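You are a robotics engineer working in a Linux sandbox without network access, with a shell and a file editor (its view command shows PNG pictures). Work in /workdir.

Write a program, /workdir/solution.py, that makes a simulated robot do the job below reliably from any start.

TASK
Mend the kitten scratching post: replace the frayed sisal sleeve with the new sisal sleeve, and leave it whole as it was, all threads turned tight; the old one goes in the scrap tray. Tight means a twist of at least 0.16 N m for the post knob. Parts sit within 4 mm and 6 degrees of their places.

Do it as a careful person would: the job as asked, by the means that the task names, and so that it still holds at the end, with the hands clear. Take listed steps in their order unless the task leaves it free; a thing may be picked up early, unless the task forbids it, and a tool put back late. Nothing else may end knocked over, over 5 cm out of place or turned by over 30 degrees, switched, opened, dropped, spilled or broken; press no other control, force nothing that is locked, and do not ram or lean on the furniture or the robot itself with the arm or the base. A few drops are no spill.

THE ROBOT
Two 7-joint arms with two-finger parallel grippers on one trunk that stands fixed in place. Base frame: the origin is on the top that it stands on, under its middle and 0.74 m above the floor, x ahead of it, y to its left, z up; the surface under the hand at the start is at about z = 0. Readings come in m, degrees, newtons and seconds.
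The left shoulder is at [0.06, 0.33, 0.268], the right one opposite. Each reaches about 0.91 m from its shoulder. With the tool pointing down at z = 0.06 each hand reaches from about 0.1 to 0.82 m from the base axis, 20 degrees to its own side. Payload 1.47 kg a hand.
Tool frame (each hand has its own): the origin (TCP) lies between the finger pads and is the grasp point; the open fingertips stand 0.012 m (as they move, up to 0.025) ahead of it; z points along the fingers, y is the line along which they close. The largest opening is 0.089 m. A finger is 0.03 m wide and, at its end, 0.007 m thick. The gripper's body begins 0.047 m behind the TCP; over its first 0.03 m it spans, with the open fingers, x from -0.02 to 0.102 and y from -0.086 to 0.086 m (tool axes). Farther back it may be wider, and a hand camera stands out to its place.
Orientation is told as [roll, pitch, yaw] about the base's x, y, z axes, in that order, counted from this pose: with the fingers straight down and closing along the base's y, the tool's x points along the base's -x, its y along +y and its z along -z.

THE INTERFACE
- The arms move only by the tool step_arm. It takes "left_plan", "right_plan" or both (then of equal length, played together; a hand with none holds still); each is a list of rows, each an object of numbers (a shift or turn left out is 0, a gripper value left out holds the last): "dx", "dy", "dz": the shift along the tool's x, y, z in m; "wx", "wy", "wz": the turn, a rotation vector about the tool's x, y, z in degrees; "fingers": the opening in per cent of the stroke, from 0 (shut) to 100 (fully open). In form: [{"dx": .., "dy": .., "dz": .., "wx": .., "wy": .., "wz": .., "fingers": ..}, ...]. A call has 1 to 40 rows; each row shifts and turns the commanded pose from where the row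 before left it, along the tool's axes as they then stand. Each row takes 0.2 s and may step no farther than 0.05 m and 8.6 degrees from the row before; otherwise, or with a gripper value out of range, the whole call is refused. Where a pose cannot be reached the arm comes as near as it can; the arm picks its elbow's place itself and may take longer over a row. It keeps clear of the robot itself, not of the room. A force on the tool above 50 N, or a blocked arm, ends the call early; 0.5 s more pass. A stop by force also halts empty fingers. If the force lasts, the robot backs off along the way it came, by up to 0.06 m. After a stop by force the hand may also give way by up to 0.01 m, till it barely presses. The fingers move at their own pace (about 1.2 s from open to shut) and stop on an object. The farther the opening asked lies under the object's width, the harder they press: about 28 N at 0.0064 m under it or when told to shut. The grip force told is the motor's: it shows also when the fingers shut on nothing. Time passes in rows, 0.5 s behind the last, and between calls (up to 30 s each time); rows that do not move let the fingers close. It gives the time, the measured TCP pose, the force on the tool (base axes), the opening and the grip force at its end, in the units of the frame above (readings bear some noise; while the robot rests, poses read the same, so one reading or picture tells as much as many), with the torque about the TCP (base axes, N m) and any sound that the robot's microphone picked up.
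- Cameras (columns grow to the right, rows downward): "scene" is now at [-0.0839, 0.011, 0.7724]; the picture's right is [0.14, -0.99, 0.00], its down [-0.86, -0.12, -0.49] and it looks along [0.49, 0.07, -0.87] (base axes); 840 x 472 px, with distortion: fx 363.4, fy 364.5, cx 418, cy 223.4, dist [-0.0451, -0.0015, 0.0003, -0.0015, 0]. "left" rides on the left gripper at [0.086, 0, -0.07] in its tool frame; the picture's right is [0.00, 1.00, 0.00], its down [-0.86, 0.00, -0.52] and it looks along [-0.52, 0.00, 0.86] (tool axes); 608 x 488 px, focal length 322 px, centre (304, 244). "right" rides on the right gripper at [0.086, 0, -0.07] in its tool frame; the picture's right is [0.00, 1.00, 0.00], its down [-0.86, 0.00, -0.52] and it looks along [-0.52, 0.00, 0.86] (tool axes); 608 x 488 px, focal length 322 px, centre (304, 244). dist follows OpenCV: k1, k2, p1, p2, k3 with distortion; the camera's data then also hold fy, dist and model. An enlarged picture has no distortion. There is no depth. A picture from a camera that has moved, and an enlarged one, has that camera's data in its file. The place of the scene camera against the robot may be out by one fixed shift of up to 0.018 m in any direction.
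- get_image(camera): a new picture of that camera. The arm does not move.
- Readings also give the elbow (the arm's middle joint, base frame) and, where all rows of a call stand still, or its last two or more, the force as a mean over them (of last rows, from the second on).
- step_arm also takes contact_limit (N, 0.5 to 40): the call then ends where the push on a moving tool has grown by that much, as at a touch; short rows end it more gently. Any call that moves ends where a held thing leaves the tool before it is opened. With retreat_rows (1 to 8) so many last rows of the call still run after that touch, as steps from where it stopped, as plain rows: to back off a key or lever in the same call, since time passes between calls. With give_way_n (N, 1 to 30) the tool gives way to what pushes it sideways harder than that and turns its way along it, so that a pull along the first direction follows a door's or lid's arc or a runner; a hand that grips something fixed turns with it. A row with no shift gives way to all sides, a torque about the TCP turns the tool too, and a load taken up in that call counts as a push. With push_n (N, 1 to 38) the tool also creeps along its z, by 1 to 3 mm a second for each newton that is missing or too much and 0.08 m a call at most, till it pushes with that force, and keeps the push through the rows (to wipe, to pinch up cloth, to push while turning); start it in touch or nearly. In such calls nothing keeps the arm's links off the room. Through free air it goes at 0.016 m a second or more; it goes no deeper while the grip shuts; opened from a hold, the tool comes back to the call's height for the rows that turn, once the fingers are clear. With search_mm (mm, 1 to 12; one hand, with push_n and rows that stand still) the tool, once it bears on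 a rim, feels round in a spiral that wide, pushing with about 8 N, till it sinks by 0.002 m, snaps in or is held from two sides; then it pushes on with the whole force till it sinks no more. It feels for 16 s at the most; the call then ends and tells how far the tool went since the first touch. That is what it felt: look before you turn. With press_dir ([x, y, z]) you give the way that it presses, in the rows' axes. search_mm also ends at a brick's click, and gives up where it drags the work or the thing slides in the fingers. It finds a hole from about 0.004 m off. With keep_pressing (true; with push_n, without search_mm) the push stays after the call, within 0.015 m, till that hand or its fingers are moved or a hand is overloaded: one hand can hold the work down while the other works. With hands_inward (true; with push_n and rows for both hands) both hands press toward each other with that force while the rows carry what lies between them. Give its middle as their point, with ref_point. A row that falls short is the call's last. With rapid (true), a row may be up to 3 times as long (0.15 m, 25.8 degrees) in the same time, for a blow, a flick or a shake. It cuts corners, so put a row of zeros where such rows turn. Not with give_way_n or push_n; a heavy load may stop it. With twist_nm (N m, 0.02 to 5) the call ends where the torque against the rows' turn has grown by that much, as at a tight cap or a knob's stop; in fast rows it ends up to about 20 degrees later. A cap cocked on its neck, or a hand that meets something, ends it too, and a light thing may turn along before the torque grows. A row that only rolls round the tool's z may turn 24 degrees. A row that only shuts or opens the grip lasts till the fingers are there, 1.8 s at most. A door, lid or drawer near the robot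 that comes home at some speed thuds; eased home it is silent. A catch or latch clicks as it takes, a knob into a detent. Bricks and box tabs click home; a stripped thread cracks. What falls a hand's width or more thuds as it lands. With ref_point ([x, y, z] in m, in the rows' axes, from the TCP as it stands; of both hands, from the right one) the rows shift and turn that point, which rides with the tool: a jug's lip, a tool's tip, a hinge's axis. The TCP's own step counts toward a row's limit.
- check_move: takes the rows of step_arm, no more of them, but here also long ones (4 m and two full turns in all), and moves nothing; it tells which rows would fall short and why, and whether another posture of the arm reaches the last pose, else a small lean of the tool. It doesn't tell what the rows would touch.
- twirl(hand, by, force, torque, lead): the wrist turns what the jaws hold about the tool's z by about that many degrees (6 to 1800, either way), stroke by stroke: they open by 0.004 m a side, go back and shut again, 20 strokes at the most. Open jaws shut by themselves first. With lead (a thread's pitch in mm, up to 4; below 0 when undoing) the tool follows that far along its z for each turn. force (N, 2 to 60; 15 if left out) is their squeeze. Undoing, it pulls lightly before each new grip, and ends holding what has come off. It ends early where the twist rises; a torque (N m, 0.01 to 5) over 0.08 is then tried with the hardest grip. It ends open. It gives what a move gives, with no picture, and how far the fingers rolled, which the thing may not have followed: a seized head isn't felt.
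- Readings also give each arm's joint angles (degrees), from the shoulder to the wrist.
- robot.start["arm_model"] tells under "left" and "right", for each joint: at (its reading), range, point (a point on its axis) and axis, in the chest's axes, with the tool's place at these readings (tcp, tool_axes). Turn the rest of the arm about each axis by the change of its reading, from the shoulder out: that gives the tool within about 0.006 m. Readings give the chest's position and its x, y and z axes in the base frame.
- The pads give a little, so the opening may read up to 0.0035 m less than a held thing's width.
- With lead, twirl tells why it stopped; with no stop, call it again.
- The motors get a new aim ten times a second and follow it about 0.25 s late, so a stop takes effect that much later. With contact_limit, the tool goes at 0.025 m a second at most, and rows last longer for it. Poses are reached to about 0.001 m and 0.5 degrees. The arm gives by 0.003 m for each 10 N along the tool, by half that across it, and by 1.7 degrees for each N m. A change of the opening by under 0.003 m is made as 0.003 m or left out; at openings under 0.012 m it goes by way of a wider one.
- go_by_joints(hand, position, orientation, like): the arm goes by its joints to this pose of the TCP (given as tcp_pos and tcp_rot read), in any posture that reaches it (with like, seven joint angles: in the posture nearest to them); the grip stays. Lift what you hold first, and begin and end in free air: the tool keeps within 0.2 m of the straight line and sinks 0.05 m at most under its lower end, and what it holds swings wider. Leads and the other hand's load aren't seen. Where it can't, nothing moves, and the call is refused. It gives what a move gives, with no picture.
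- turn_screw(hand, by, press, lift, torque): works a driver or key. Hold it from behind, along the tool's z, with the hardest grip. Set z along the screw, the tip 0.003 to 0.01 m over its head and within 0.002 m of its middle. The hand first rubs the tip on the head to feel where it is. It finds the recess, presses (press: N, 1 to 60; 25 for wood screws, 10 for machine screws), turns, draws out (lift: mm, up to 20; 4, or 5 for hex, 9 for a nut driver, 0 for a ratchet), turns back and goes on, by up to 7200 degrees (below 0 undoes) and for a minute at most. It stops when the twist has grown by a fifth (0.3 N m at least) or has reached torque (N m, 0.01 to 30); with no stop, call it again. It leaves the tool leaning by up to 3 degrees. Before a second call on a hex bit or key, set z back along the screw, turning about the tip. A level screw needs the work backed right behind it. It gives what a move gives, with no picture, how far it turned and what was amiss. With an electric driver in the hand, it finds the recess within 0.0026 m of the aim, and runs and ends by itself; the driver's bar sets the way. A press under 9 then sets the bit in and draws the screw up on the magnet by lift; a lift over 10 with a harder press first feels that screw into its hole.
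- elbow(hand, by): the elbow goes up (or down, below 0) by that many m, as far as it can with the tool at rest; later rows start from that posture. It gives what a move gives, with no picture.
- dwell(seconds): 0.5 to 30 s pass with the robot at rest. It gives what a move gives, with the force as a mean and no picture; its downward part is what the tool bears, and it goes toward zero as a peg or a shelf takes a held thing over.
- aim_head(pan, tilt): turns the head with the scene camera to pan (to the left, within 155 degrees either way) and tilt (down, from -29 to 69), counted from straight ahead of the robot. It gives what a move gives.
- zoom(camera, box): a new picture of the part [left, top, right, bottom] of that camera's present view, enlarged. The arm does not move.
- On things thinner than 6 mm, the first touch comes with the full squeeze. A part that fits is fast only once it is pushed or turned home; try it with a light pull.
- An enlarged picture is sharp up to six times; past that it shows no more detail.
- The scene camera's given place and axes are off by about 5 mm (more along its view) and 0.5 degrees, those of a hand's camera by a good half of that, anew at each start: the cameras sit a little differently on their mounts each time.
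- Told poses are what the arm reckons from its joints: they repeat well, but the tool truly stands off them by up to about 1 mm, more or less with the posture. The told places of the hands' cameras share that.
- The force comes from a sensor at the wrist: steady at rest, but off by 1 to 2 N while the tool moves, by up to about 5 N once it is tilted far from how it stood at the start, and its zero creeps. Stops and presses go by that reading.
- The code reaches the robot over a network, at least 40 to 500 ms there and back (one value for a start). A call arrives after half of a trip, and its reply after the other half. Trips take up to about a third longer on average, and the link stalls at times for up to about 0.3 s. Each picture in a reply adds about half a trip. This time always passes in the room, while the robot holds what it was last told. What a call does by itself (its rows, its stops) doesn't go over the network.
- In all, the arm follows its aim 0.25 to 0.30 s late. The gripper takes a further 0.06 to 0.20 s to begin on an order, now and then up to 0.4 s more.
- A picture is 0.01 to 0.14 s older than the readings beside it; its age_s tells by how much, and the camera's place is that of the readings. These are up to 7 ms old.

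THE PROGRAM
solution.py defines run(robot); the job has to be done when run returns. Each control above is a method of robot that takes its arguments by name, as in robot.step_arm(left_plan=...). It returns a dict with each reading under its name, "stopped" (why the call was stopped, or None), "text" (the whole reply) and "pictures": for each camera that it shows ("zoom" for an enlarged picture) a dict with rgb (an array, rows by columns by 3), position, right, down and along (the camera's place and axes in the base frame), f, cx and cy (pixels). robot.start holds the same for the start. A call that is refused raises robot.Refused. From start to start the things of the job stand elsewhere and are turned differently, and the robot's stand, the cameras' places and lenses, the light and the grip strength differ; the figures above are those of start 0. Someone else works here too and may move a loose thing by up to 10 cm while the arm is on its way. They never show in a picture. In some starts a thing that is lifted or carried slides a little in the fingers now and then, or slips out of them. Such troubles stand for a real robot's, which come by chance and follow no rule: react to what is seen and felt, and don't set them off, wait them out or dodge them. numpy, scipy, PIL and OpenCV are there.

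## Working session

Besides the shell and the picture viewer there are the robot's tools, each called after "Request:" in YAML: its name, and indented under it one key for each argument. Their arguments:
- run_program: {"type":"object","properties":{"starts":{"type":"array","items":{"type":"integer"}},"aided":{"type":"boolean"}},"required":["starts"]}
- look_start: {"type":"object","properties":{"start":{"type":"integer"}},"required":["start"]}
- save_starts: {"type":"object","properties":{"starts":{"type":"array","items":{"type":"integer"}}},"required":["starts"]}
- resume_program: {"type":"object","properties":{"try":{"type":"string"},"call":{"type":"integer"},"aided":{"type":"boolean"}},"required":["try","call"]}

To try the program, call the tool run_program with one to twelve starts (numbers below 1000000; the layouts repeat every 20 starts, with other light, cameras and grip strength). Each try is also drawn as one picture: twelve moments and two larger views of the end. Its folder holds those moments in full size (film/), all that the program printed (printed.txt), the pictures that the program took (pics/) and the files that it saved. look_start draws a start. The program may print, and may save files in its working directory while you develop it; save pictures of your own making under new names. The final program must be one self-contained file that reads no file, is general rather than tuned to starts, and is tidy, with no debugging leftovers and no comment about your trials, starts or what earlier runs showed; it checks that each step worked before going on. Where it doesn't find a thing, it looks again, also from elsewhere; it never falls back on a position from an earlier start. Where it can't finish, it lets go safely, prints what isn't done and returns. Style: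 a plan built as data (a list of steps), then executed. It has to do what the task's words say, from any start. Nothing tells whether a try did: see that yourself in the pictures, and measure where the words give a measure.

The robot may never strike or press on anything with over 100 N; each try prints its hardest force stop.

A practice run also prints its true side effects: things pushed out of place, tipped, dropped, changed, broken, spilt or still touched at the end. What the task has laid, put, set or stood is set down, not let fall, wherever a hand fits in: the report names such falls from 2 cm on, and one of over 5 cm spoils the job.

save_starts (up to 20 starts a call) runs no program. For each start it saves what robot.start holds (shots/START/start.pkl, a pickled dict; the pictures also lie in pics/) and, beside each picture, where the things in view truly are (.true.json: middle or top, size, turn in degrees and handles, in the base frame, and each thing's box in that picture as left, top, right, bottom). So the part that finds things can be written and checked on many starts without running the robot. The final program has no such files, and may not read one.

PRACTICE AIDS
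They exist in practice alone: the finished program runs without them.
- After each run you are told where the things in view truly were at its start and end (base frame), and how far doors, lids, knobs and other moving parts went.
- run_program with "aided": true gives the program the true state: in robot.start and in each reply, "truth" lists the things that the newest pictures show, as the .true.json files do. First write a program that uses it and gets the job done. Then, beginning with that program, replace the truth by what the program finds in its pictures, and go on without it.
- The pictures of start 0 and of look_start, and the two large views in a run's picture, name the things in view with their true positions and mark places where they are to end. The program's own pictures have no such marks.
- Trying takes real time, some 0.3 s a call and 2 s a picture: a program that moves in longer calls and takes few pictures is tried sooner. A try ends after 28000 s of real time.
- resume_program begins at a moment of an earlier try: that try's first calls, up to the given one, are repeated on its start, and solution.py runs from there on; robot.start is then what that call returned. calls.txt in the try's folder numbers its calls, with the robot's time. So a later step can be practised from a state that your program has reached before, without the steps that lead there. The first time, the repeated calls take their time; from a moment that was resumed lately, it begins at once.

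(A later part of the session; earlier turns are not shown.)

```bash
cd /workdir && cat src/2_arm.py src/3_vision.py
```

```text
# ----------------------------------------------------------------------------------------------- arms

class Link:
    """The robot and its latest readings."""

    def __init__(self, robot):
        self.robot, self.now = robot, robot.start

    def call(self, name, **arguments):
        try:
            reply = getattr(self.robot, name)(**arguments)
        except self.robot.Refused as refusal:
            raise Trouble(f"{name} was refused: {refusal}") from refusal
        if "left_tcp_pos" in reply:
            self.now = reply
        return reply


def finger_balls(opening):
    """Balls [x, y, z, radius] in the tool frame that cover the fingers and the palm."""
    side = opening / 2 + 0.004
    finger = np.array([[0.006, side, 0.013, 0.006], [-0.006, side, 0.013, 0.006], [0, side + 0.003, -0.012, 0.014],
                       [0, side + 0.014, -0.05, 0.022]])
    return np.vstack([finger, finger * [1, -1, 1, 1], [0, 0, -0.068, 0.021]])


class Arm:
    """One arm: its kinematics, the rehearsal of routes, and checked moves."""

    # Balls in the tool frame that cover the hand behind its fingers, with the camera.
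    HAND = np.array([[0, 0.045, -0.09, 0.03], [0, -0.045, -0.09, 0.03], [0, 0, -0.118, 0.04], [0, 0, -0.16, 0.045],
                     [0, 0, -0.205, 0.045], [0, 0, -0.25, 0.05], [0.092, 0, -0.08, 0.026], [0.06, 0, -0.11, 0.018]])
    LINK_RADIUS = 0.07
    FULL_STRETCH = 0.645    # from shoulder to wrist
    # The least x and z of a route's middle stretch, and the share of the way before and after that stretch.
    DETOURS = [(-1, 0, 0.3), (-1, 0.2, 0), (-1, 0.33, 0), (-1, 0.42, 0), (0.25, 0.33, 0.3), (0.3, 0.45, 0.2)]

    def __init__(self, link, side):
        self.link, self.side = link, side
        model, chest = link.robot.start["arm_model"][side], np.array(link.now["chest position"])
        self.zero, self.limits = np.radians(model["at"]), np.radians(model["range"])
        self.limits[5, 0] = np.radians(4)   # a straight wrist can't follow a route
        self.points, self.axes = np.array(model["point"]) + chest, unit(np.array(model["axis"]))
        self.home = Place(np.array(model["tcp"]) + chest, np.array(model["tool_axes"]).T)
        self.shoulder = self.points[0, :2]
        self.aim = self.tool
        self.way_back = []      # the route by which it came

    def reading(self, name):
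        return np.array(self.link.now[f"{self.side}_{name}"], float)

    @property
    def joints(self):
        return np.radians(self.reading("joint angles"))[None]

    @property
    def tool(self):
        """The tool's place as it is read."""
        turn = Rotation.from_euler("xyz", self.reading("tcp_rot"), degrees=True).as_matrix()
        return Place(self.reading("tcp_pos"), turn @ np.diag([-1.0, 1.0, -1.0]))

    @property
    def pose(self):
        """The pose that the arm was last told to hold."""
        yaw = bearing(self.aim.axes[:, 1]) - 90
        lean = np.degrees(np.arctan2(self.aim.axis[:2] @ heading(yaw), -self.aim.axis[2]))
        rolled = -np.sign(self.axes[6] @ self.home.axis) * self.reading("joint angles")[6]
        expected = self.easy_yaw(self.aim.xy) + rolled
        return pose(self.aim.xy, self.aim.z, expected + wrap(yaw - expected), lean)

    def easy_yaw(self, xy):
        """The yaw at which the wrist is in the middle of its range over this place."""
        return bearing(np.asarray(xy)[..., :2] - self.shoulder) + 180

    def unwound(self, poses):
        """The poses with their yaw counted so that the wrist need not pass its stop."""
        poses = np.array(poses, float)
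        easy = self.easy_yaw(poses)
        poses[..., 3] = easy + wrap(poses[..., 3] - easy)
        return poses

    def forward(self, joints):
        """Points and axes of the joints, and the tool's place, for rows of joint angles."""
        turn, shift = np.tile(np.eye(3), (len(joints), 1, 1)), np.zeros((len(joints), 3))
        points, axes = [], []
        for point, axis, angles in zip(self.points, self.axes, (joints - self.zero).T):
            points.append(turn @ point + shift)
            axes.append(turn @ axis)
            turn = turn @ Rotation.from_rotvec(angles[:, None] * axis).as_matrix()
            shift = points[-1] - turn @ point
        return np.stack(points, 1), np.stack(axes, 1), Place(shift, turn) @ self.home

    def balls(self, joints, front):
        """Centres and radii of the front balls (fingers and load), then of balls that cover hand and forearm."""
        points, _, tool = self.forward(joints)
        hand = np.vstack([front, self.HAND])
        share = np.linspace(0, 1, 5)[:, None]
        forearm = points[:, None, 5] * (1 - share) + points[:, None, 3] * share
        return np.concatenate([tool.points(hand[:, :3]), forearm], 1), np.r_[hand[:, 3], [self.LINK_RADIUS] * 5]

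    def body(self):
        """Balls that cover the whole arm as it stands."""
        centres, radii = self.balls(self.joints, finger_balls(self.reading("width")))
        points = self.forward(self.joints)[0][0]
        upper = np.vstack([np.linspace([*self.shoulder, 0.05], points[1], 5), np.linspace(points[1], points[3], 6)])
        return np.vstack([np.column_stack([centres[0], radii]), np.insert(upper, 3, self.LINK_RADIUS, 1), [*points[1], 0.09]])

    def follow(self, joints, poses):
        """The least change of the joints that brings the tool to nearby poses, and how far that stretches the arm."""
        wanted = tool_axes(poses[:, 3], poses[:, 4])
        for _ in range(3):
            points, axes, tool = self.forward(joints)
            askew = Rotation.from_matrix(wanted @ tool.axes.transpose(0, 2, 1)).as_rotvec()
            error = np.hstack([poses[:, :3] - tool.centre, askew])
            effect = np.concatenate([np.cross(axes, tool.centre[:, None] - points), axes], 2)
            damped = effect.transpose(0, 2, 1) @ effect + 1e-3 * np.eye(6)
            joints = joints + np.clip(effect @ np.linalg.solve(damped, error[..., None]), -0.5, 0.5)[..., 0]
        return joints, np.where(norm(error[:, :3]) < 0.02, norm(points[:, 5] - points[:, 1]), self.FULL_STRETCH)

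    def rehearse(self, routes, front, blocks, other=None):
        """A cost for each route, by its nearness to obstacles and joint stops; infinite where it can't be taken.

        On an upright leg the front balls may come near the table and whatever stands right beneath the tool.
        """
        routes, blocks = self.unwound(routes), np.array(blocks)
        joints, start = np.tile(self.joints, (len(routes), 1)), np.tile(self.pose, (len(routes), 1))
        others = other.body() if other else None
        gaps, margins, length = [], [], 0
        for end in routes.transpose(1, 0, 2):
            upright = norm((end - start)[:, :2]) < 0.02
            ends = end[upright]
            beneath = (blocks[:, -1] < ends[:, 2:3] + 0.04) | (norm(ends[:, None, :2] - blocks[:, :2]) < 0.008)
            beside = blocks[~(beneath & (outside(ends, blocks) < 0.005)).any(0)]
            steps = int(np.max(abs(end - start) / [0.025, 0.025, 0.03, 15, 15])) + 1
            for share in np.linspace(0, 1, steps + 1)[1:]:
                joints, stretch = self.follow(joints, start + share * (end - start))
                centres, radii = self.balls(joints, front)
                gap = np.minimum(clearance(centres, blocks), centres[..., 2])
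                if gaps:
                    gap[upright, :len(front)] = clearance(centres[upright, :len(front)], beside)
                if other:
                    gap = np.minimum(gap, (norm(centres[:, :, None] - others[:, :3]) - others[:, 3]).min(-1))
                gaps.append(gap - radii)
                to_stops = np.degrees(np.minimum(joints - self.limits[:, 0], self.limits[:, 1] - joints))
                margins.append(np.column_stack([to_stops, 500 * (self.FULL_STRETCH - stretch)]))
            length = length + norm((end - start) / [1, 1, 1, 600, 600])
            start = end
        gap, margin = np.min(gaps[1:], 0), np.min(margins, 0)
        cost = np.exp(-gap / 0.015).sum(1) + 3 * np.exp(-np.maximum(margin, 0) / 20).sum(1) + 0.6 * length
        possible = (gap > np.minimum(0.002, gaps[0] - 0.002)).all(1) & (margin > np.minimum(4, margins[0] - 1)).all(1)
        return np.where(possible, cost, np.inf)

    def routes(self, goals, rise):
        """Ways to each goal that end with a descent by rise: direct, or by a stretch that is higher and farther out."""
        here, routes = self.pose, []
        for goal in self.unwound(goals):
            entry = raised(goal, rise)
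            for least_x, least_z, inset in self.DETOURS:
                middle = np.array([here + inset * (entry - here), entry + inset * (here - entry)])
                middle[:, [0, 2]] = np.maximum(middle[:, [0, 2]], [least_x, least_z])
                routes.append([here, *middle, entry, goal])
        return np.array(routes)

    def rows(self, poses):
        """The rows that lead from the commanded pose through these poses."""
        rows, before = [], self.aim
        for target in poses:
            after = Place(target[:3], tool_axes(*target[3:]))
            step = before.inverse() @ after
            numbers = np.r_[step.centre, Rotation.from_matrix(step.axes).as_rotvec(degrees=True)]
            rows.append(dict(zip(("dx", "dy", "dz", "wx", "wy", "wz"), numbers.tolist())))
            before = after
        return rows

    def path(self, route, stride, turn, ease):
        """Poses along the route, at most a stride and a turn apart; with ease, each leg starts and ends slowly."""
        poses, start = [], self.pose
        for end in self.unwound(np.reshape(route, (-1, 5))):
            if norm(end[:2] - start[:2]) < 0.05 and abs(wrap(end[3] - start[3])) < 30:
                end[3] = start[3] + wrap(end[3] - start[3])
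            length = max(norm(end[:3] - start[:3]) / stride, norm(end[3:] - start[3:]) / turn, 0.1)
            ramp = [1 / 3, 2 / 3] if ease and length > 2 else [1 / 2] if ease and length > 0.5 else []
            paces = np.array(ramp + [1] * int(np.ceil(length - len(ramp))) + ramp[::-1])
            poses += [start + share * (end - start) for share in np.cumsum(paces) / paces.sum()]
            start = end
        return poses

    def can_take(self, route):
        """Whether the robot itself finds the route within its reach."""
        rows = self.rows(self.path(route, 0.2, 60, ease=False))
        try:
            return "would fall short" not in self.link.call("check_move", **{f"{self.side}_plan": rows})["text"]
        except Trouble:
            return False

    def act(self, name, **arguments):
        """A call after which the commanded pose is known only from the readings; gives why it stopped."""
        stopped = self.link.call(name, **arguments)["stopped"] or ""
        self.aim = self.tool
        return stopped

    def move(self, *route, speed=0.2, opening=None, touch=None, give_way=None):
        """Go through the route. With touch (N), end at a contact and tell whether there was one."""
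        poses = self.path(route, 0.2 * speed, 8.0, ease=touch is None)
        options = {name: force for name, force in (("contact_limit", touch), ("give_way_n", give_way)) if force}
        for first in range(0, len(poses), 40):
            batch, start = poses[first:first + 40], self.aim
            rows = self.rows(batch)
            if opening is not None:
                rows[0]["fingers"] = min(100.0, 100 * opening / STROKE)
            stopped = self.act("step_arm", **{f"{self.side}_plan": rows}, **options)
            if "left the tool" in stopped:
                raise Slipped("the part has left the fingers")
            if touch and "as was asked" in stopped:
                return True
            if stopped:
                raise Trouble(f"the {self.side} arm {stopped}")
            if not give_way:
                self.arrive(Place(batch[-1][:3], tool_axes(*batch[-1][3:])), norm(batch[-1][:3] - start.centre))
        return False

    def arrive(self, wanted, way):
        """Check that the tool is where it was sent; only what exceeds the arm's slack counts as a change of aim."""
        off, askew = self.tool.centre - wanted.centre, Rotation.from_matrix(wanted.axes.T @ self.tool.axes).as_rotvec()
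        if norm(off) > 0.004 + 0.01 * way or norm(askew) > np.radians(2):
            raise Trouble(f"the {self.side} arm fell short of its pose")
        share = max(0.25, 1 - 0.0006 / max(norm(off), 0.0006))
        self.aim = Place(wanted.centre + share * off, wanted.axes @ Rotation.from_rotvec(0.25 * askew).as_matrix())

    @property
    def twisted(self):
        """Whether the upper arm or the forearm has rolled round toward its stop."""
        return abs(self.reading("joint angles")[[2, 4]]).max() > 110

    def untwist(self):
        """Take the plainest posture for the present pose, which has to be in free air."""
        angles = self.reading("joint angles")
        plain = [wrap(angles[0] + angles[2]), 0.0, 0.0, 90.0, 0.0, 90.0, 0.0]
        self.act("go_by_joints", hand=self.side, position=self.reading("tcp_pos").tolist(),
                 orientation=self.reading("tcp_rot").tolist(), like=np.array(plain).tolist())

    def fingers(self, opening):
        """Drive the jaws to this opening."""
        rows = [{"fingers": min(100.0, 100 * opening / STROKE)}]
        if self.link.call("step_arm", **{f"{self.side}_plan": rows})["stopped"]:
            self.aim = self.tool


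# --------------------------------------------------------------------------------------------- vision

RANDOM = np.random.default_rng(0)
FINE, FINEST = 0.0013, 0.0006    # how closely outlines are held against edges
UNMOVED = Place(np.zeros(3), np.eye(3))
NO_BALLS = np.zeros((0, 4))


def nudge(numbers):
    """A place made of a shift and a rotation vector."""
    return Place(numbers[..., :3], Rotation.from_rotvec(numbers[..., 3:], degrees=True).as_matrix())


def sample(image, pixels):
    """The image's values at rows of pixel positions; zero outside it."""
    return cv2.remap(image, np.clip(pixels, -9, 2000).astype(np.float32), None, cv2.INTER_LINEAR)


class View:
    """A picture with its camera, its edges and colours, and what stands in its way."""

    def __init__(self, name, picture, mounts, robot_balls):
        self.name, self.mounts, self.robot_balls = name, mounts, robot_balls
        self.told = Place(np.array(picture["position"]), np.column_stack([picture[key] for key in ("right", "down", "along")]))
        self.focal = np.array([picture["f"], picture.get("fy") or picture["f"]])
        self.middle = np.array([picture["cx"], picture["cy"]]) - 0.5
        rgb = np.asarray(picture["rgb"], np.float32)
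        if picture.get("dist") is not None:
            lens = np.vstack([np.column_stack([np.diag(self.focal), self.middle]), [0, 0, 1]])
            maps = cv2.initUndistortRectifyMap(lens, np.array(picture["dist"], float), None, lens, rgb.shape[1::-1], cv2.CV_32F)
< truncated lines 279-329 >
...:, 1:] + pixels[:, :-1]) / 2, (unit(np.diff(pixels, axis=1)) @ [1, 1j]) ** 2
        edges = self.edges_at(middles, depths.T, tolerance)
        fits = -edges[..., 0] * directions.real - edges[..., 1] * directions.imag
        return fits, self.sees(middles, depths[:, 1:]), directions

    def colour_at(self, points, colour):
        """For rows of points, how well the colour is shown there (0 to 1) and whether they are in view."""
        pixels, depths = self.project(points)
        tones, (low, high) = sample(self.tones, pixels), np.float32(colour).T
        return np.clip(0.5 + np.minimum(tones - low, high - tones).min(2) / 0.1, 0, 1), self.sees(pixels, depths)


def ring(radius, z, angles):
    """Points on a circle round the z axis."""
    return np.stack(np.broadcast_arrays(*np.moveaxis(radius * heading(angles), -1, 0), z), -1)


def ball_rims(centres, radii, eye, count=32):
    """The circles along which balls are seen against their background."""
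    sight, radii = centres - eye, np.asarray(radii)[..., None]
    share = np.minimum((radii / norm(sight)[..., None]) ** 2, 1)
    across = unit(np.cross(sight, [0.6, 0.8, 0.1]))
    plane = np.stack([across, np.cross(unit(sight), across)], -2) * (radii * np.sqrt(1 - share))[..., None]
    return (centres - share * sight)[..., None, :] + heading(np.linspace(0, 360, count + 1)) @ plane


def barrel_outline(part, places, eye):
    """The rim and the bore of a round body's near end, and the line round its flanks and far end."""
    sight = eye - places.centre
    along = (sight * places.axis).sum(1, keepdims=True)
    axis, out = places.axis * np.sign(along), sight - along * places.axis
    facing = Place(places.centre, np.stack([unit(out), np.cross(axis, unit(out)), axis], -1))
    widest = max(part.radius, part.width / 2)
    flank = np.degrees(np.arccos(widest / np.maximum(norm(out), widest)))[:, None]
    end, angles = part.height / 2 - part.bevel, np.linspace(-180, 180, 21)
    end_shows = np.clip(8 * (abs(along) - end) / norm(sight)[:, None], 0, 1)
    side = np.linspace(end, -end, 2 + int(part.height / 0.012))[:-1]
    far = ring(widest, np.r_[side, [-end] * 9, side[::-1]], flank * np.r_[0 * side - 1, np.linspace(-1, 1, 9), 0 * side + 1])
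    return [(facing.points(ring(part.radius, end, angles)), np.maximum(end_shows, abs(angles[1:] - 9) < flank)),
            (facing.points(ring(part.bore, end, angles)), end_shows * (part.bore > 0)),
            (facing.points(far), flank / 90)]


def toy_outline(places, eye):
    """The lines of the toy arm's hub and balls, and the edges of the bar between them."""
    lines = barrel_outline(TOY, places, eye)
    lines += [(ball_rims(ball, BALL.radius, eye), 1.0) for ball in np.moveaxis(places.points(TOY_BALLS), 1, 0)]
    sight = ((eye - places.centre)[:, None] @ places.axes)[:, 0, 1:]
    for y, z in grid([TOY_BAR_WIDTH / 2, -TOY_BAR_WIDTH / 2], [TOY.height / 2, -TOY.height / 2]):
        along = np.linspace(-0.052, 0.052, 15)
        shows = (sight * [y, z] > 0).any(1, keepdims=True) * (abs(along[1:] + along[:-1]) > 2 * TOY.radius)
        lines.append((places.points(grid(along, [y], [z])), 1.0 * shows))
    return lines


def slab_points(slab, plan):
    """The points on the slab's upper face over these points of its ground plan."""
    if slab is LEAFLET:
        up = (plan[:, 1:] / slab.half[1] + 1) / 2
        return np.hstack([plan[:, :1], up * [LEAFLET_RIDGE, 0] + (up - 1) * [slab.half[1], slab.top - LEAFLET_HEM]])
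    return np.insert(plan, 2, 0, 1)


def slab_outline(slab, places, eye):
    """The line round a slab's upper face and, for those on the board, the one round its base."""
    quarter, bend = np.divmod(np.arange(14), 3)
    bends = np.sign(heading(90 * quarter + 45)) * np.subtract(slab.half, slab.corner) + slab.corner * heading(90 * quarter + 45 * bend)
    plan = np.vstack([np.linspace(bends[i], bends[i + 1], 10 if bend[i] == 2 else 1, endpoint=False) for i in range(13)])
    top = places.points(slab_points(slab, plan))
    normal, sight = unit(np.cross(top[:, 12] - top[:, 0], top[:, 24] - top[:, 0])), unit(eye - top[:, 1:])
    lines = [(top, np.clip(2 * (normal[:, None] * sight).sum(2), 0, 1))]
    if slab in (FOOT, TRAY):
        outward = unit(np.cross(np.diff(top, axis=1), [0, 0, 1]))
        lines.append((top - [0, 0, slab.top - BOARD.top], np.clip(4 * (outward * sight).sum(2), 0, 1)))
    return lines


def outline(thing, places, eye):
    """Lines along which the thing shows edges to the eye, for each of these places, with their weights."""
    if isinstance(thing, Slab):
        return slab_outline(thing, places, eye)
    if thing is BALL:
        return [(ball_rims(places.centre, BALL.radius, eye), 1.0)]
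    return toy_outline(places, eye) if thing is TOY else barrel_outline(thing, places, eye)


def skin(thing):
    """Points of the thing, in its own axes, at which its colour shows from any side."""
    if isinstance(thing, Slab):
        return slab_points(thing, (np.arange(0.5, 24)[:, None] * [1 / 24, 0.382] % 1 - 0.5) * 1.9 * thing.half)
    if thing in (TOY, BALL):
        centres = TOY_BALLS if thing is TOY else np.zeros((1, 3))
        return np.vstack(centres[:, None] + 0.75 * BALL.radius * np.vstack([np.eye(3), -np.eye(3)]))
    return ring(0.75 * thing.radius, np.linspace(-0.9, 0.9, 12) * (thing.height / 2 - thing.bevel), np.arange(12) * 150)


def cover(thing):
    """Balls, in the thing's own axes, behind which nothing can be seen."""
    if thing is LEAFLET:
        return np.insert(slab_points(thing, grid(np.linspace(-0.9, 0.9, 11), np.linspace(-0.85, 0.85, 8)) * thing.half), 3, 0.028, 1)
    return part_balls(thing) - [0, 0, 0, 0.002] if isinstance(thing, Part) else NO_BALLS


def matcher(thing, views):
    """A measure of how well the views show the thing at given places: about 0.5 where it is, about 0 elsewhere."""
    marks = skin(thing)
    beside = slab_points(LEAFLET, np.vstack([grid([-1.12, 1.12], [-0.9, -0.5]), grid(np.linspace(-0.9, 0.9, 6), [-1.2])])
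                         * LEAFLET.half)

    def colour_share(points):
        fits, shows = np.concatenate([view.colour_at(points, thing.colour) for view in views], 2)
        return (shows * fits).sum(1) / (shows.sum(1) + 0.3)

    def outline_score(places, tolerance):
        scores = witnesses = 0
        for view in views:
            followed = seen = whole = followed_way = seen_way = 0
            for line, weight in outline(thing, places, view.camera.centre):
                fits, shows, directions = view.edges_along(line, tolerance)
                whole, shown = whole + np.broadcast_to(weight, shows.shape).sum(1), weight * shows
                seen, seen_way = seen + shown.sum(1), seen_way + (shown * directions).sum(1)
                followed, followed_way = followed + (shown * fits).sum(1), followed_way + (shown * fits * directions).sum(1)
            one_sided = 0.85 * abs(followed_way - seen_way * followed / (seen + 1)) * isinstance(thing, Part)
            enough = np.maximum(32, 0.6 * whole)
            scores = scores + (followed - one_sided) / (np.maximum(seen, enough) + 4)
            witnesses = witnesses + np.minimum(seen / enough, 1)
        return scores / np.maximum(witnesses, (1 + len(views)) / 2)

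    def measure(places, tolerance):
        coloured, scores = colour_share(places.points(marks)), np.zeros(len(places.z))
        if thing is LEAFLET:
            coloured *= 1 - colour_share(places.points(beside))
        if (coloured > 0.3).any():
            scores[coloured > 0.3] = outline_score(places[coloured > 0.3], tolerance)
        return (scores + 0.2) * coloured - 0.2

    return measure


def tracker(part, first_place, first_view, view):
    """A measure of how well, at given places, the view repeats the pattern that the part first showed: 1 at best."""
    angles, shares = np.arange(1200) * 137.5, np.linspace(-0.5, 0.5, 1200)
    on_end, ends = np.arange(1200) % 2 * (part.height < part.width), np.sign(shares) * part.height / 2
    points = np.where(on_end[:, None], ring(part.radius * abs(2 * shares[:, None]) ** 0.5, ends, angles),
                      ring(part.radius - 0.001, shares * part.height, angles))
    normals = points * np.where(on_end[:, None], [0, 0, 1], [1, 1, 0])
    eye = (first_place.inverse() @ first_view.camera).centre
    points = points[(normals * (eye - points)).sum(1) > 0]
    if part is TOY:
        points = np.vstack([points, *ball_rims(TOY_BALLS, [BALL.radius] * 2, eye, 100)])
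    pixels, depths = first_view.project(first_place[None].points(points))

    def measure(places, tolerance):
        pattern = first_view.edges_at(pixels, depths, tolerance) * first_view.sees(pixels, depths)[..., None]
        edges = view.edges_at(view.project(places.points(points))[0], depths, tolerance)
        return (edges * pattern).sum((1, 2)) / ((pattern ** 2).sum() + 1)

    return measure


def knob_as_seen(place, view):
    """The knob's place, turned over if need be: the end with the dark hole is its underside."""
    facing = unit(view.camera.centre - place.centre) @ place.axis
    circles = [ring(radius, np.sign(facing) * KNOB.height / 2, np.arange(0, 360, 30)) for radius in (0.0015, 0.008)]
    middle, round_it = np.median(sample(view.tones, view.project(place.points(np.array(circles)))[0])[..., 0], 1)
    print('  hole %.2f facing %.2f' % (round_it - middle, facing))  # DEV
    if abs(facing) > 0.35 and (round_it - middle > 0.25) == (facing > 0):
        return place @ Place.at((0, 0), 0, roll=180)
    return place


def moved(place, numbers, axes=np.eye(3)):
    """The place shifted, and turned about its centre, by rows of six numbers that count along these axes."""
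    change = nudge(numbers)
    return Place(place.centre + change.centre @ axes.T, axes @ change.axes @ axes.T @ place.axes)


def refine(measure, place, freedom, axes=np.eye(3), finest=FINE):
    """The best place near this one and its score, by drawing ever closer lots. Freedom is their first spread."""
    mean, factor = np.zeros(6), np.eye(6)
    for tolerance in [*np.geomspace(1.5 * np.median(freedom[:3]), finest, 6), *[finest] * np.count_nonzero(freedom)]:
        lots = mean + np.vstack([0 * mean, RANDOM.standard_normal((200, 6)) @ factor.T])
        scores = measure(moved(place, lots * freedom, axes), tolerance) - 0.002 * lots ** 2 @ np.sign(freedom)
        best, weights = lots[np.argsort(-scores)[:25]], np.linspace(1, 0.1, 25) ** 2
        mean = np.average(best, 0, weights)
        factor = np.linalg.cholesky(np.cov(best.T, aweights=weights) + 0.1 * factor @ factor.T)
    place = moved(place, mean * freedom, axes)
    return place, measure(place[None], finest)[0]


def best_of(finds):
    """Of pairs of a place and its score, the one that scores highest."""
    return max(finds, key=lambda find: find[1], default=(None, -1.0))


def locate(measure, guesses, freedom, axes=np.eye(3), finest=FINE):
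    """The best place that grows from the most promising of these guesses, and its score."""
    def rate(places, tolerance):
        return np.concatenate([measure(places[i:i + 2000], tolerance) for i in range(0, len(places.z), 2000)])

    spread, count, finds = np.median(freedom[:3]), len(guesses.z), []
    guesses = guesses[np.repeat(np.argsort(-rate(guesses, 1.5 * spread))[:30 + count // 50], 30)]
    guesses = moved(guesses, RANDOM.standard_normal((len(guesses.z), 6)) * freedom, axes)
    scores = rate(guesses, max(0.7 * spread, finest))
    while len(finds) < min(3 + count // 10000, 8) and scores.max() > -1:
        guess = guesses[np.argmax(scores)]
        finds.append(refine(measure, guess, np.multiply(freedom, 0.6), axes, finest))
        scores[(norm(guesses.centre - guess.centre) < 3 * spread) & (guesses.axis @ guess.axis > 0.9)] = -1
    return best_of(finds)


def around(place, reach, turns=(0,), step=0.005):
    """Guesses on the level of a place."""
    shifts = np.linspace(-reach, reach, 1 + 2 * round(reach / step))
    return moved(place, grid(shifts, shifts, [0], [0], [0], turns))


class Eyes:
    """The cameras, and how each sits off its told place."""

    def __init__(self, link, arms):
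        self.link, self.arms, self.mounts = link, arms, {}
        self.glances = cycle(np.add(link.now["head pan, tilt"], [(0, -7), (0, 0), (25, -5), (-25, -5)]).tolist())
        self.wide = None

    def view(self, call, camera, **arguments):
        picture, = self.link.call(call, camera=camera, **arguments)["pictures"].values()
        return View(camera, picture, self.mounts, np.vstack([arm.body() for arm in self.arms]))

    def hand(self, arm):
        return self.view("get_image", arm.side)

    def scene(self):
        self.wide = self.view("get_image", "scene")
        return self.wide

    def glance(self):
        """A picture from the scene camera, each time with the head turned another way."""
        pan, tilt = next(self.glances)
        self.link.call("aim_head", pan=pan, tilt=tilt)
        return self.scene()

    def closer(self, point, radius):
        """An enlarged picture from the scene camera."""
        pixel, depth = self.wide.project(point)
        size = np.array(self.wide.tones.shape[1::-1]) - 1
        half = min(self.wide.focal[0] * radius / max(depth, 0.1), size[1] / 2)
        pixel = np.clip(pixel, half, size - half)
        return self.view("zoom", "scene", box=[int(number) for number in (*(pixel - half), *(pixel + half))])

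    def calibrate(self, post, sightings):
        """Find the post's place and the cameras' mounts that best agree with the sightings.

        A sighting is a view, a point in the post's axes, and where that view alone makes this point out to be.
        """
        names = sorted({view.name for view, _, _ in sightings})
        usual = np.ravel([[0.012 if name == "scene" else 0.004] * 3 + [0.3] * 3 for name in names])

        def unpack(numbers):
            place = Place.at(post.xy + 0.01 * numbers[:2], post.z, post.yaw + numbers[2])
            return place, dict(zip(names, map(nudge, (numbers[3:] * usual).reshape(-1, 6))))

        def misfits(numbers):
            place, mounts = unpack(numbers)
            rows = [numbers[3:]]
            for view, point, seen in sightings:
                ought = ((view.told @ mounts[view.name]).inverse() @ place).points(point)[0]
                seen = view.camera.inverse().points(seen)[0]
                rows += [(ought / ought[2] - seen / seen[2])[:2] * view.focal / 0.7, [(norm(ought) / norm(seen) - 1) / 0.01]]
            return np.concatenate(rows)

        solved = least_squares(misfits, np.zeros(3 + len(usual)), loss="soft_l1")
        print('  calibrated', len(sightings), np.round(np.percentile(abs(solved.fun), [50, 85, 100]), 1), np.round(solved.x[3:] * usual, 4).tolist())  # DEV
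        if np.percentile(abs(solved.fun), 85) > 4:
            raise Trouble("the pictures of the post disagree")
        post, mounts = unpack(solved.x)
        self.mounts.update(mounts)
        return post
```

```bash
cd /workdir && sed -n 28,85p src/3_vision.py
```

```text
        if picture.get("dist") is not None:
            lens = np.vstack([np.column_stack([np.diag(self.focal), self.middle]), [0, 0, 1]])
            maps = cv2.initUndistortRectifyMap(lens, np.array(picture["dist"], float), None, lens, rgb.shape[1::-1], cv2.CV_32F)
            rgb = cv2.remap(rgb, *maps, cv2.INTER_LINEAR, borderMode=cv2.BORDER_REPLICATE)
        red, green, blue = np.moveaxis(np.log(rgb + 10), 2, 0)
        self.tones = np.dstack([(red + green + blue) / 3, red - green, blue - green])
        self.edge_maps = {}
        self.hide(NO_BALLS)

    @property
    def camera(self):
        return self.told @ self.mounts.get(self.name, UNMOVED)

    def project(self, points):
        """Pixel positions and depths."""
        camera = self.camera
        local = (points - camera.centre) @ camera.axes
        return self.middle + self.focal * local[..., :2] / np.maximum(local[..., 2:], 1e-4), local[..., 2]

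    def hide(self, balls):
        """Take all that lies behind the robot or these balls as unseen."""
        balls = np.vstack([self.robot_balls, balls])
        self.depth = np.full(self.tones.shape[:2], 9.0, np.float32)
        rims, depths = self.project(ball_rims(balls[:, :3], balls[:, 3], self.camera.centre))
        for index in np.argsort(-depths.mean(1)):
            if depths[index].min() > 0.005:
                cv2.fillConvexPoly(self.depth, np.round(rims[index]).astype(np.int32), float(depths[index].mean()))

    def sees(self, pixels, depths):
        return sample(self.depth, np.round(pixels)) > np.maximum(depths, 0.01)

    def edge_map(self, level):
        """At 1 / 2 ** level of the size: on edges, a unit vector at twice the angle of their normal."""
        if level not in self.edge_maps:
            tones = self.tones * np.float32([1.0, 1.5, 1.0])
            for _ in range(level):
                tones = cv2.pyrDown(tones)
            tones = cv2.GaussianBlur(tones, (0, 0), 0.5 if level else 1.0)
            across, down = (cv2.Sobel(tones, -1, *order, scale=1 / 8) for order in ((1, 0), (0, 1)))
            power = (across ** 2 + down ** 2).sum(2)
            doubled = np.dstack([(across ** 2 - down ** 2).sum(2), 2 * (across * down).sum(2)])
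            self.edge_maps[level] = doubled / (cv2.dilate(power, np.ones((3, 3)), iterations=2) + 0.025 ** 2)[..., None]
        return self.edge_maps[level]

    def edges_at(self, pixels, depths, tolerance):
        """The edges at rows of pixel positions, in a picture whose pixels span about the tolerance."""
        level = int(np.clip(np.round(np.log2(self.focal[0] * tolerance / max(np.median(depths[0]), 0.05))), 0, 3))
        return sample(self.edge_map(level), pixels / 2 ** level)

    def edges_along(self, lines, tolerance):
        """For each segment of these lines: how well an edge follows it (-1 to 1), whether it is in view, and its
        direction as a complex number of twice the angle."""
        pixels, depths = self.project(lines)
        middles, directions = (pixels[:, 1:] + pixels[:, :-1]) / 2, (unit(np.diff(pixels, axis=1)) @ [1, 1j]) ** 2
        edges = self.edges_at(middles, depths.T, tolerance)
        fits = -edges[..., 0] * directions.real - edges[..., 1] * directions.imag
        return fits, self.sees(middles, depths[:, 1:]), directions
```

```bash
cd /workdir && cat src/4_bench.py
```

```text
# ---------------------------------------------------------------------------------------------- bench

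ON_LEVEL = (0.003, 0.003, 0, 0, 0, 3)
ANY_WAY = (0.003, 0.003, 0.005, 6, 6, 4)
IN_JAWS = (0.0007, 0, 0.0007, 0, 1.5, 0)
LIKELY, SURE = 0.17, 0.3    # scores of a match
BETTER = 0.12               # by how much a match must beat the one at the expected place

# What to look for first, how far round (the toy arm, once that is found), in what steps and over what turn.
SURVEY = [(LEAFLET, 0.5, 0.02, 360), (TRAY, 0.5, 0.015, 180), (TOY, 0.4, 0.008, 180), (FOOT, 0.03, 0.006, 90),
          (BOARD, 0.06, 0.006, 180)]


def recheck(measure, place, guesses, freedom, axes=np.eye(3), finest=FINE):
    """The place, or one that grows from the guesses and scores clearly better; with its score."""
    score = measure(place[None], finest)[0]
    other, other_score = locate(measure, guesses, freedom, axes, finest)
    print('  recheck %.2f %.2f' % (score, other_score), *np.round(1000 * (other.centre - place.centre) @ axes, 1), '|', *np.round(Rotation.from_matrix(other.axes @ place.axes.T).as_rotvec(degrees=True) @ axes, 1))  # DEV
    return (other, other_score) if other_score > max(score + BETTER, LIKELY) else (place, score)


class Bench:
    """What is known of where things are, and the looking that keeps it true."""

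    def __init__(self, link, arms):
        self.arms, self.eyes = arms, Eyes(link, arms)
        self.places = {}
        self.last_seen = {}     # x and y of the parts whose place is not known
        self.doubts = []        # places at which a part was sought in vain
        self.overhang = 0.0     # how far over the stud a lost part may stand
        self.toy_turn = 0.0     # of the toy arm against the foot, as found

    # ---- knowing

    @property
    def stack(self):
        """The parts that are on the rod."""
        return [thing for thing, place in self.places.items()
                if isinstance(thing, Part) and norm(place.xy - self.places[FOOT].xy) < ROD_RADIUS]

    def seat(self, part):
        foot = self.places[FOOT]
        return Place.at(foot.xy, part.seat + part.height / 2, foot.yaw + self.toy_turn * (part is TOY))

    def note(self, part, place):
        self.places[part] = place

    def shift(self, slab, place):
        """Note a slab's new place; the foot takes along what is on its rod."""
        change = place @ self.places[slab].inverse()
        for part in self.stack * (slab is FOOT):
            self.note(part, change @ self.places[part])
        self.note(slab, place)

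    def forget(self, part):
        place = self.places.pop(part)
        self.last_seen[part] = place.xy
        return place

    def doubt(self, part):
        self.doubts.append(self.places[part])
        return self.forget(part)

    def lose(self, part, xy):
        """Note where a part has left the fingers. Over the post, it may have caught on the stud."""
        self.last_seen[part] = xy
        self.overhang = part.height if norm(xy - self.places[FOOT].xy) < 0.06 else 0.0

    def in_tray(self, part):
        tray = self.places[TRAY]
        return part in self.places and outside(self.places[part].centre, [block(tray.xy, 0, TRAY.half, tray.yaw)])[0] < 0

    def lies_in_tray(self, part):
        """Whether the part rests on the tray's floor."""
        return self.in_tray(part) and self.places[part].z < TRAY_FLOOR + part.width / 2 + 0.006

    @property
    def toy_askew(self):
        """How far the toy arm is turned from the way it was found."""
        return abs(wrap(self.places[TOY].yaw - self.seat(TOY).yaw, 180)) if TOY in self.stack else 90.0

    @property
    def table(self):
        """The least and the greatest x and y of what stands on the table."""
        standing = np.vstack([corners(slab, self.places[slab])[:, :2] for slab in (BOARD, LEAFLET)]
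                             + [arm.shoulder for arm in self.arms])
        return standing.min(0), standing.max(0)

    def blocks(self, spare=0.0, squeeze=0.0):
        """All obstacles: the robot's mast and arm bases, the rod, the things, and any furniture beside the table.

        Tall ones are grown by spare and low ones shrunk by squeeze.
        """
        blocks = [block((0, 0), 0.12, radius=0.06), block((-0.1, 0), 0.9, (0.09, 0.005), radius=0.03)]
        blocks += [block(arm.shoulder, 0.33, radius=0.085) for arm in self.arms]
        if BOARD in self.places:
            (_, right), (_, left) = self.table
            blocks += [block((0, y), 0.2, (2.0, 0.5)) for y in (right - 0.76, left + 0.76)]
            blocks.append(block(self.places[FOOT].xy, STUD_TOP + self.overhang, radius=ROD_RADIUS + self.overhang / 4))
        blocks = np.array(blocks + [each for thing, place in self.places.items() for each in blocks_of(thing, place)])
        blocks[:, -2] += spare * np.minimum(blocks[:, -1] / 0.1, 1) ** 2 - squeeze * (blocks[:, -1] < 0.1)
        return blocks

    def free_spots(self, part):
        """Rows [x, y, yaw, drawback] at which the part has room on the bare table.

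        The best ones are near the post and away from the open ends of the tent-shaped leaflet.
        """
        (low, high), post = np.add(self.table, [[0.14, 0], [0, 0]]), self.places[FOOT].xy
        spots = grid(np.arange(low[0], high[0], 0.007), np.arange(low[1], high[1], 0.015), np.arange(0, 360, 30))
        balls, blocks = part_balls(part), self.blocks()
        centres = Place.at(spots[:, :2], 0.0, spots[:, 2]).points(balls[:, :3])[..., :2]
        gaps = outside(centres, blocks) - balls[:, 3, None]
        room, elbow_room = gaps.min((1, 2)), gaps[..., blocks[:, -1] > 0.12].min((1, 2))
        open_ends = self.places[LEAFLET].points(np.outer([1, -1], [LEAFLET.half[0], 0, 0]))[:, :2]
        wants = [0.015 - room, 0.08 - elbow_room, 0.22 - norm(spots[:, None, :2] - open_ends).min(1)]
        spots = np.column_stack([spots, norm(spots[:, :2] - post) + [5, 2, 1.5] @ np.maximum(wants, 0)])
        left = (room > 0.003) & (elbow_room > 0.05) & ((centres >= low) & (centres <= high)).all((1, 2))
        left &= norm(spots[:, :2] - self.last_seen.get(part, post)) > 0.07
        chosen = []
        while len(chosen) < 14 and left.any():
            apart = norm(spots[:, :2] - spots[left][np.argmin(spots[left, 3]), :2])
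            chosen.append(spots[left & (apart == 0)])
            left &= apart > 0.07
        if not chosen:
            raise Trouble(f"there is no room for the {part.name}")
        return np.vstack(chosen)

    def floor(self, points):
        """The height of what a loose part would lie on at these points."""
        low, cell = points.reshape(-1, 2).min(0), 0.003
        index = np.round((points - low) / cell).astype(int)
        cells = low + cell * np.stack(np.indices(index.reshape(-1, 2).max(0) + 1), -1)
        tray = self.places[TRAY]
        blocks = np.vstack([self.blocks(), block(tray.xy, TRAY_FLOOR, TRAY.half, tray.yaw)])
        return ((outside(cells, blocks) < 0) * blocks[:, -1]).max(-1)[index[..., 0], index[..., 1]]

    def support(self, xy, way, length):
        """The heights and slopes at which straight things of these lengths and headings lie on the floor."""
        steps = length[:, None] * np.linspace(0.03, 0.47, 8 if length.max() > 0.1 else 4)
        ahead, behind = self.floor(xy[:, None] + np.multiply.outer([1, -1], steps[..., None] * heading(way)[:, None]))
        height, slope = np.full(len(xy), -1.0), np.zeros(len(xy))
        for i, j in np.ndindex(steps.shape[1], steps.shape[1]):
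            pitch = (ahead[:, i] - behind[:, j]) / (steps[:, i] + steps[:, j])
            middle = behind[:, j] + pitch * steps[:, j]
            height, slope = np.where(middle > height, [middle, pitch], [height, slope])
        return height, slope

    def resting_places(self, part, middle, reach):
        """Guesses at how the part has come to rest: flat or on its side, and leaning where the ground steps."""
        (low, high), shifts = np.add(self.table, [[-0.04, -0.17], [0.12, 0.17]]), np.arange(-reach, reach, 0.008)
        middle, long = np.clip(middle, low, high), part is TOY or part.height > 0.1
        rolls = (0, TOY_ON_SIDE, -TOY_ON_SIDE) if part is TOY else (0, 90)
        spots = grid(middle[0] + shifts, middle[1] + shifts, np.arange(0, 180, 9 if long else 20), rolls)
        xy = spots[:, :2]
        spots = spots[(norm(xy - middle) < reach) & (norm(xy) > 0.09) & ((xy > low) & (xy < high)).all(1)]
        xy, yaw, roll = spots[:, :2], spots[:, 2], spots[:, 3]
        length, thickness = np.where(roll, [[part.height], [part.width]], [[part.width], [part.height]])
        height, slope = self.support(xy, yaw + 90, np.maximum(length, TOY_LENGTH * (part is TOY)))
        ground = Place.at(xy, height + np.hypot(1, slope) * thickness / 2, yaw, np.degrees(np.arctan(slope)))
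        places = ground @ Place.at((0, 0), 0, 90 * (part is TOY), roll)
        return places[(height < 0.06) & (abs(slope) < 1.5) & ((places.tilt > 1) | (yaw == 0) | (part is TOY))]

    def places_on_rod(self, part):
        """Guesses at how the part has slid down the rod, and at how it has caught aslant on the stud."""
        xy, turns = self.places[FOOT].xy, np.arange(0, 180, 9) if part is TOY else [0]
        top = max([FOOT.top] + [other.seat + other.height for other in self.stack])
        height, turn = grid(np.linspace(KNOB.seat, STUD_TOP, 5) if part is KNOB else [top], turns).T
        level = Place.at(xy, height + part.height / 2, turn)
        side, tilt, turn = grid(np.arange(0, 360, 30), [10, 20, 32], turns).T
        return level, Place.at(xy, ROD_TOP - 0.005, side, tilt) @ Place.at((0, 0), part.height / 2, turn - side)

    def lookouts(self, part):
        """Places from over which to look for the part."""
        post = self.places[FOOT].xy
        near = self.last_seen.get(part, post) + 0.06 * heading([90, 270])
        return np.clip(np.vstack([near, post + 0.22 * heading([90, 270, 0, 180])]), self.table[0] + [0.12, 0], self.table[1])

    # ---- looking

    def matcher(self, thing, views, within=None, load=NO_BALLS):
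        """The thing's matcher in these views, without what the other known things and a hand's load hide."""
        balls = [place.balls(cover(other)) for other, place in self.places.items() if other not in (thing, within)]
        if FOOT in self.places and thing is not KNOB:
            balls.append(self.places[FOOT].balls(grid([0], [0], np.arange(0, ROD_TOP - FOOT.top, 0.01), [ROD_RADIUS])))
        for view in views:
            view.hide(np.vstack([load, *balls]))
        return matcher(thing, views)

    def survey(self, views):
        """Find the things of the job, save the new sleeve, in these views."""
        self.places.clear()
        for thing, reach, step, period in SURVEY:
            xy = self.places[TOY].xy if TOY in self.places else (reach, 0.0)
            middle = Place.at(xy, TOY.seat + TOY.height / 2 if thing is TOY else thing.top)
            guesses = around(middle, reach, np.arange(0, period, 6), step)
            place, score = locate(self.matcher(thing, views), guesses, (step / 2, step / 2, 0, 0, 0, 3))
            print('  survey', thing.name, np.round(place.xy, 3), round(place.yaw, 1), round(score, 2))  # DEV
            if score < LIKELY / 2:
                raise Trouble(f"the {thing.name} is not in sight")
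            self.note(thing, place)
        self.toy_turn = wrap(self.places[TOY].yaw - self.places[FOOT].yaw)
        for part in (OLD, OAK, BRUSH, TOY, KNOB):
            self.note(part, self.seat(part))

    def calibrate(self, views):
        """Learn the post's exact place, and how the cameras sit, from the toy arm's balls and the foot."""
        toy, foot, sightings = self.places[TOY], self.places[FOOT], []
        for view in views:
            marks = [(BALL, point) for point in TOY_BALLS]
            for thing, point in marks + [(FOOT, np.array([0, 0, foot.z - toy.z]))] * (view.name == "scene"):
                measure = self.matcher(thing, [view], within=TOY)
                rough = Place(toy.points(point)[0], foot.axes)
                sight, aside = np.linalg.svd((rough.centre - view.camera.centre)[None])[2].T, np.arange(-0.039, 0.04, 0.003)
                guesses = moved(rough, grid(aside[::4], aside, aside, [0], [0], [0]), sight)
                exact, score = locate(measure, guesses, (0.006, 0.002, 0.002, 0, 0, 0), sight, FINEST)
                if score > SURE:
                    sightings.append((view, point, exact.centre))
        cameras = [view.name for view, _, _ in sightings]
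        if cameras.count("scene") < 2 or len(cameras) - cameras.count("scene") < 4:
            raise Trouble("the toy arm's balls do not show clearly")
        toy = self.eyes.calibrate(toy, sightings)
        self.shift(FOOT, Place.at(toy.xy, foot.z, toy.yaw - self.toy_turn))
        for slab in (LEAFLET, TRAY, BOARD):
            self.note(slab, locate(self.matcher(slab, views), around(self.places[slab], 0.06, (-3, 0, 3)), ON_LEVEL)[0])
        foot, _ = refine(self.matcher(FOOT, views), self.places[FOOT], ON_LEVEL)
        self.toy_turn = wrap(toy.yaw - foot.yaw)
        self.shift(FOOT, Place.at(toy.xy, foot.z, foot.yaw))
        self.note(TOY, toy)

    def look_over(self, arm, load):
        """See whether the post, the tray or the leaflet has been moved."""
        views = [self.eyes.scene(), self.eyes.hand(arm)]
        for slab in (LEAFLET, TRAY, FOOT):
            known = self.places[slab]
            measures = [self.matcher(slab, [view], load=load) for view in views[:1 if slab is LEAFLET else 2]]
            staying = max(measure(known[None], FINE)[0] for measure in measures)
            guesses = around(known, 0.12, np.arange(-30, 31, 6), 0.008)
            place, score = best_of(locate(measure, guesses, ON_LEVEL) for measure in measures)
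            print('  over', slab.name, '%.2f %.2f' % (staying, score), *np.round(1000 * (place.xy - known.xy), 1), round(wrap(place.yaw - known.yaw), 1), 'MOVED' * int(score > max(staying + BETTER, SURE) and norm(place.xy - known.xy) > .03 * norm(arm.aim.xy - known.xy)))  # DEV
            unsure = 0.02 if slab is LEAFLET else 0.03 * norm(arm.aim.xy - known.xy)
            if score > max(staying + BETTER, SURE) and norm(place.xy - known.xy) > unsure:
                self.shift(slab, place)

    def settle(self, part, measure, guesses):
        """The part's place and its score. It rests as one of the guesses does, unless the ground is uneven."""
        place, score = locate(measure, guesses, ON_LEVEL)
        rim = (part.width / 2 + 0.003) * heading(np.arange(0, 360, 30))
        if np.ptp(self.floor(place.balls(part_balls(part))[:, None, :2] + rim)) == 0 and abs(wrap(place.tilt, 90)) < 1:
            return place, score
        return recheck(measure, place, place[None], ANY_WAY)

    def confirm(self, part, arm):
        """With the hand over the part, see where exactly that is by now; tells whether it is in sight."""
        known, view = self.forget(part), self.eyes.hand(arm)
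        measure = self.matcher(part, [view])
        turns = [0] if known.tilt < 1 and part is not TOY else np.arange(-24, 25, 8)
        place, score = self.settle(part, measure, around(known, 0.015, turns))
        if score < SURE + BETTER:
            other, other_score = self.settle(part, measure, self.resting_places(part, known.xy, 0.13))
            if other_score > max(score + BETTER, SURE):
                place, score = other, other_score
        print('  confirm', part.name, round(score, 2), np.round(place.centre, 4), round(place.tilt), round(place.yaw, 1))  # DEV
        self.note(part, knob_as_seen(place, view) if part is KNOB else place)
        if score < LIKELY:
            self.doubt(part)
        return part in self.places

    def stays(self, part, arm):
        """With the open fingers round the part, tell whether that is still in its place."""
        known = self.places[part]
        place, score = recheck(self.matcher(part, [self.eyes.hand(arm)]), known, around(known, 0.1), ON_LEVEL)
        if score > SURE and norm(place.xy - known.xy) > 0.004:
            self.note(part, place)
        return self.places[part] is known

    def over_seat(self, part, arm):
        """How far over its seat a part on the rod is seen to be."""
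        seat = self.seat(part)
        guesses = Place.at(seat.xy, seat.z + np.arange(-0.003, 0.016, 0.001))
        place, score = locate(self.matcher(part, [self.eyes.hand(arm)]), guesses, (0.0002, 0.0002, 0.001, 0, 0, 0))
        print('  over seat', round(score, 2), np.round(1000 * (place.centre - seat.centre), 1))  # DEV
        return place.z - seat.z

    def in_hand(self, part, grasp, first_sight, arm):
        """The held part's place in the tool frame. First_sight is its place and the view when the jaws had shut."""
        place, shifts = arm.tool @ grasp, np.arange(-0.012, 0.013, 0.0015)
        turns = np.arange(-9, 10, 3) if part is TOY else [0]
        guesses = moved(place, grid(shifts, [0], shifts, [0], np.arange(-12, 13, 2), turns), place.axes)
        measure, freedom = tracker(part, *first_sight, self.eyes.hand(arm)), (*IN_JAWS[:5], 1.5 * (part is TOY))
        return arm.tool.inverse() @ recheck(measure, place, guesses, freedom, place.axes, FINEST)[0]

    def search(self, part, views, middle):
        """Look for the part on the rod and all round this middle; gives its likeliest place with its score."""
        match = self.matcher(part, views)

        def measure(places, tolerance):
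            doubts = sum((norm(places.centre - doubted.centre) < 0.02) & (abs(places.axis @ doubted.axis) > 0.9)
                         for doubted in self.doubts)
            return match(places, tolerance) - BETTER * doubts

        level, aslant = self.places_on_rod(part)
        place, score = best_of([self.settle(part, measure, self.resting_places(part, middle, 0.4)),
                                locate(measure, level, np.multiply(ON_LEVEL, 0.4))])
        place, score = recheck(measure, place, aslant, ANY_WAY)
        print('  search', part.name, round(score, 2), np.round(place.centre, 4), round(place.tilt), round(place.yaw, 1))  # DEV
        return place, score
```

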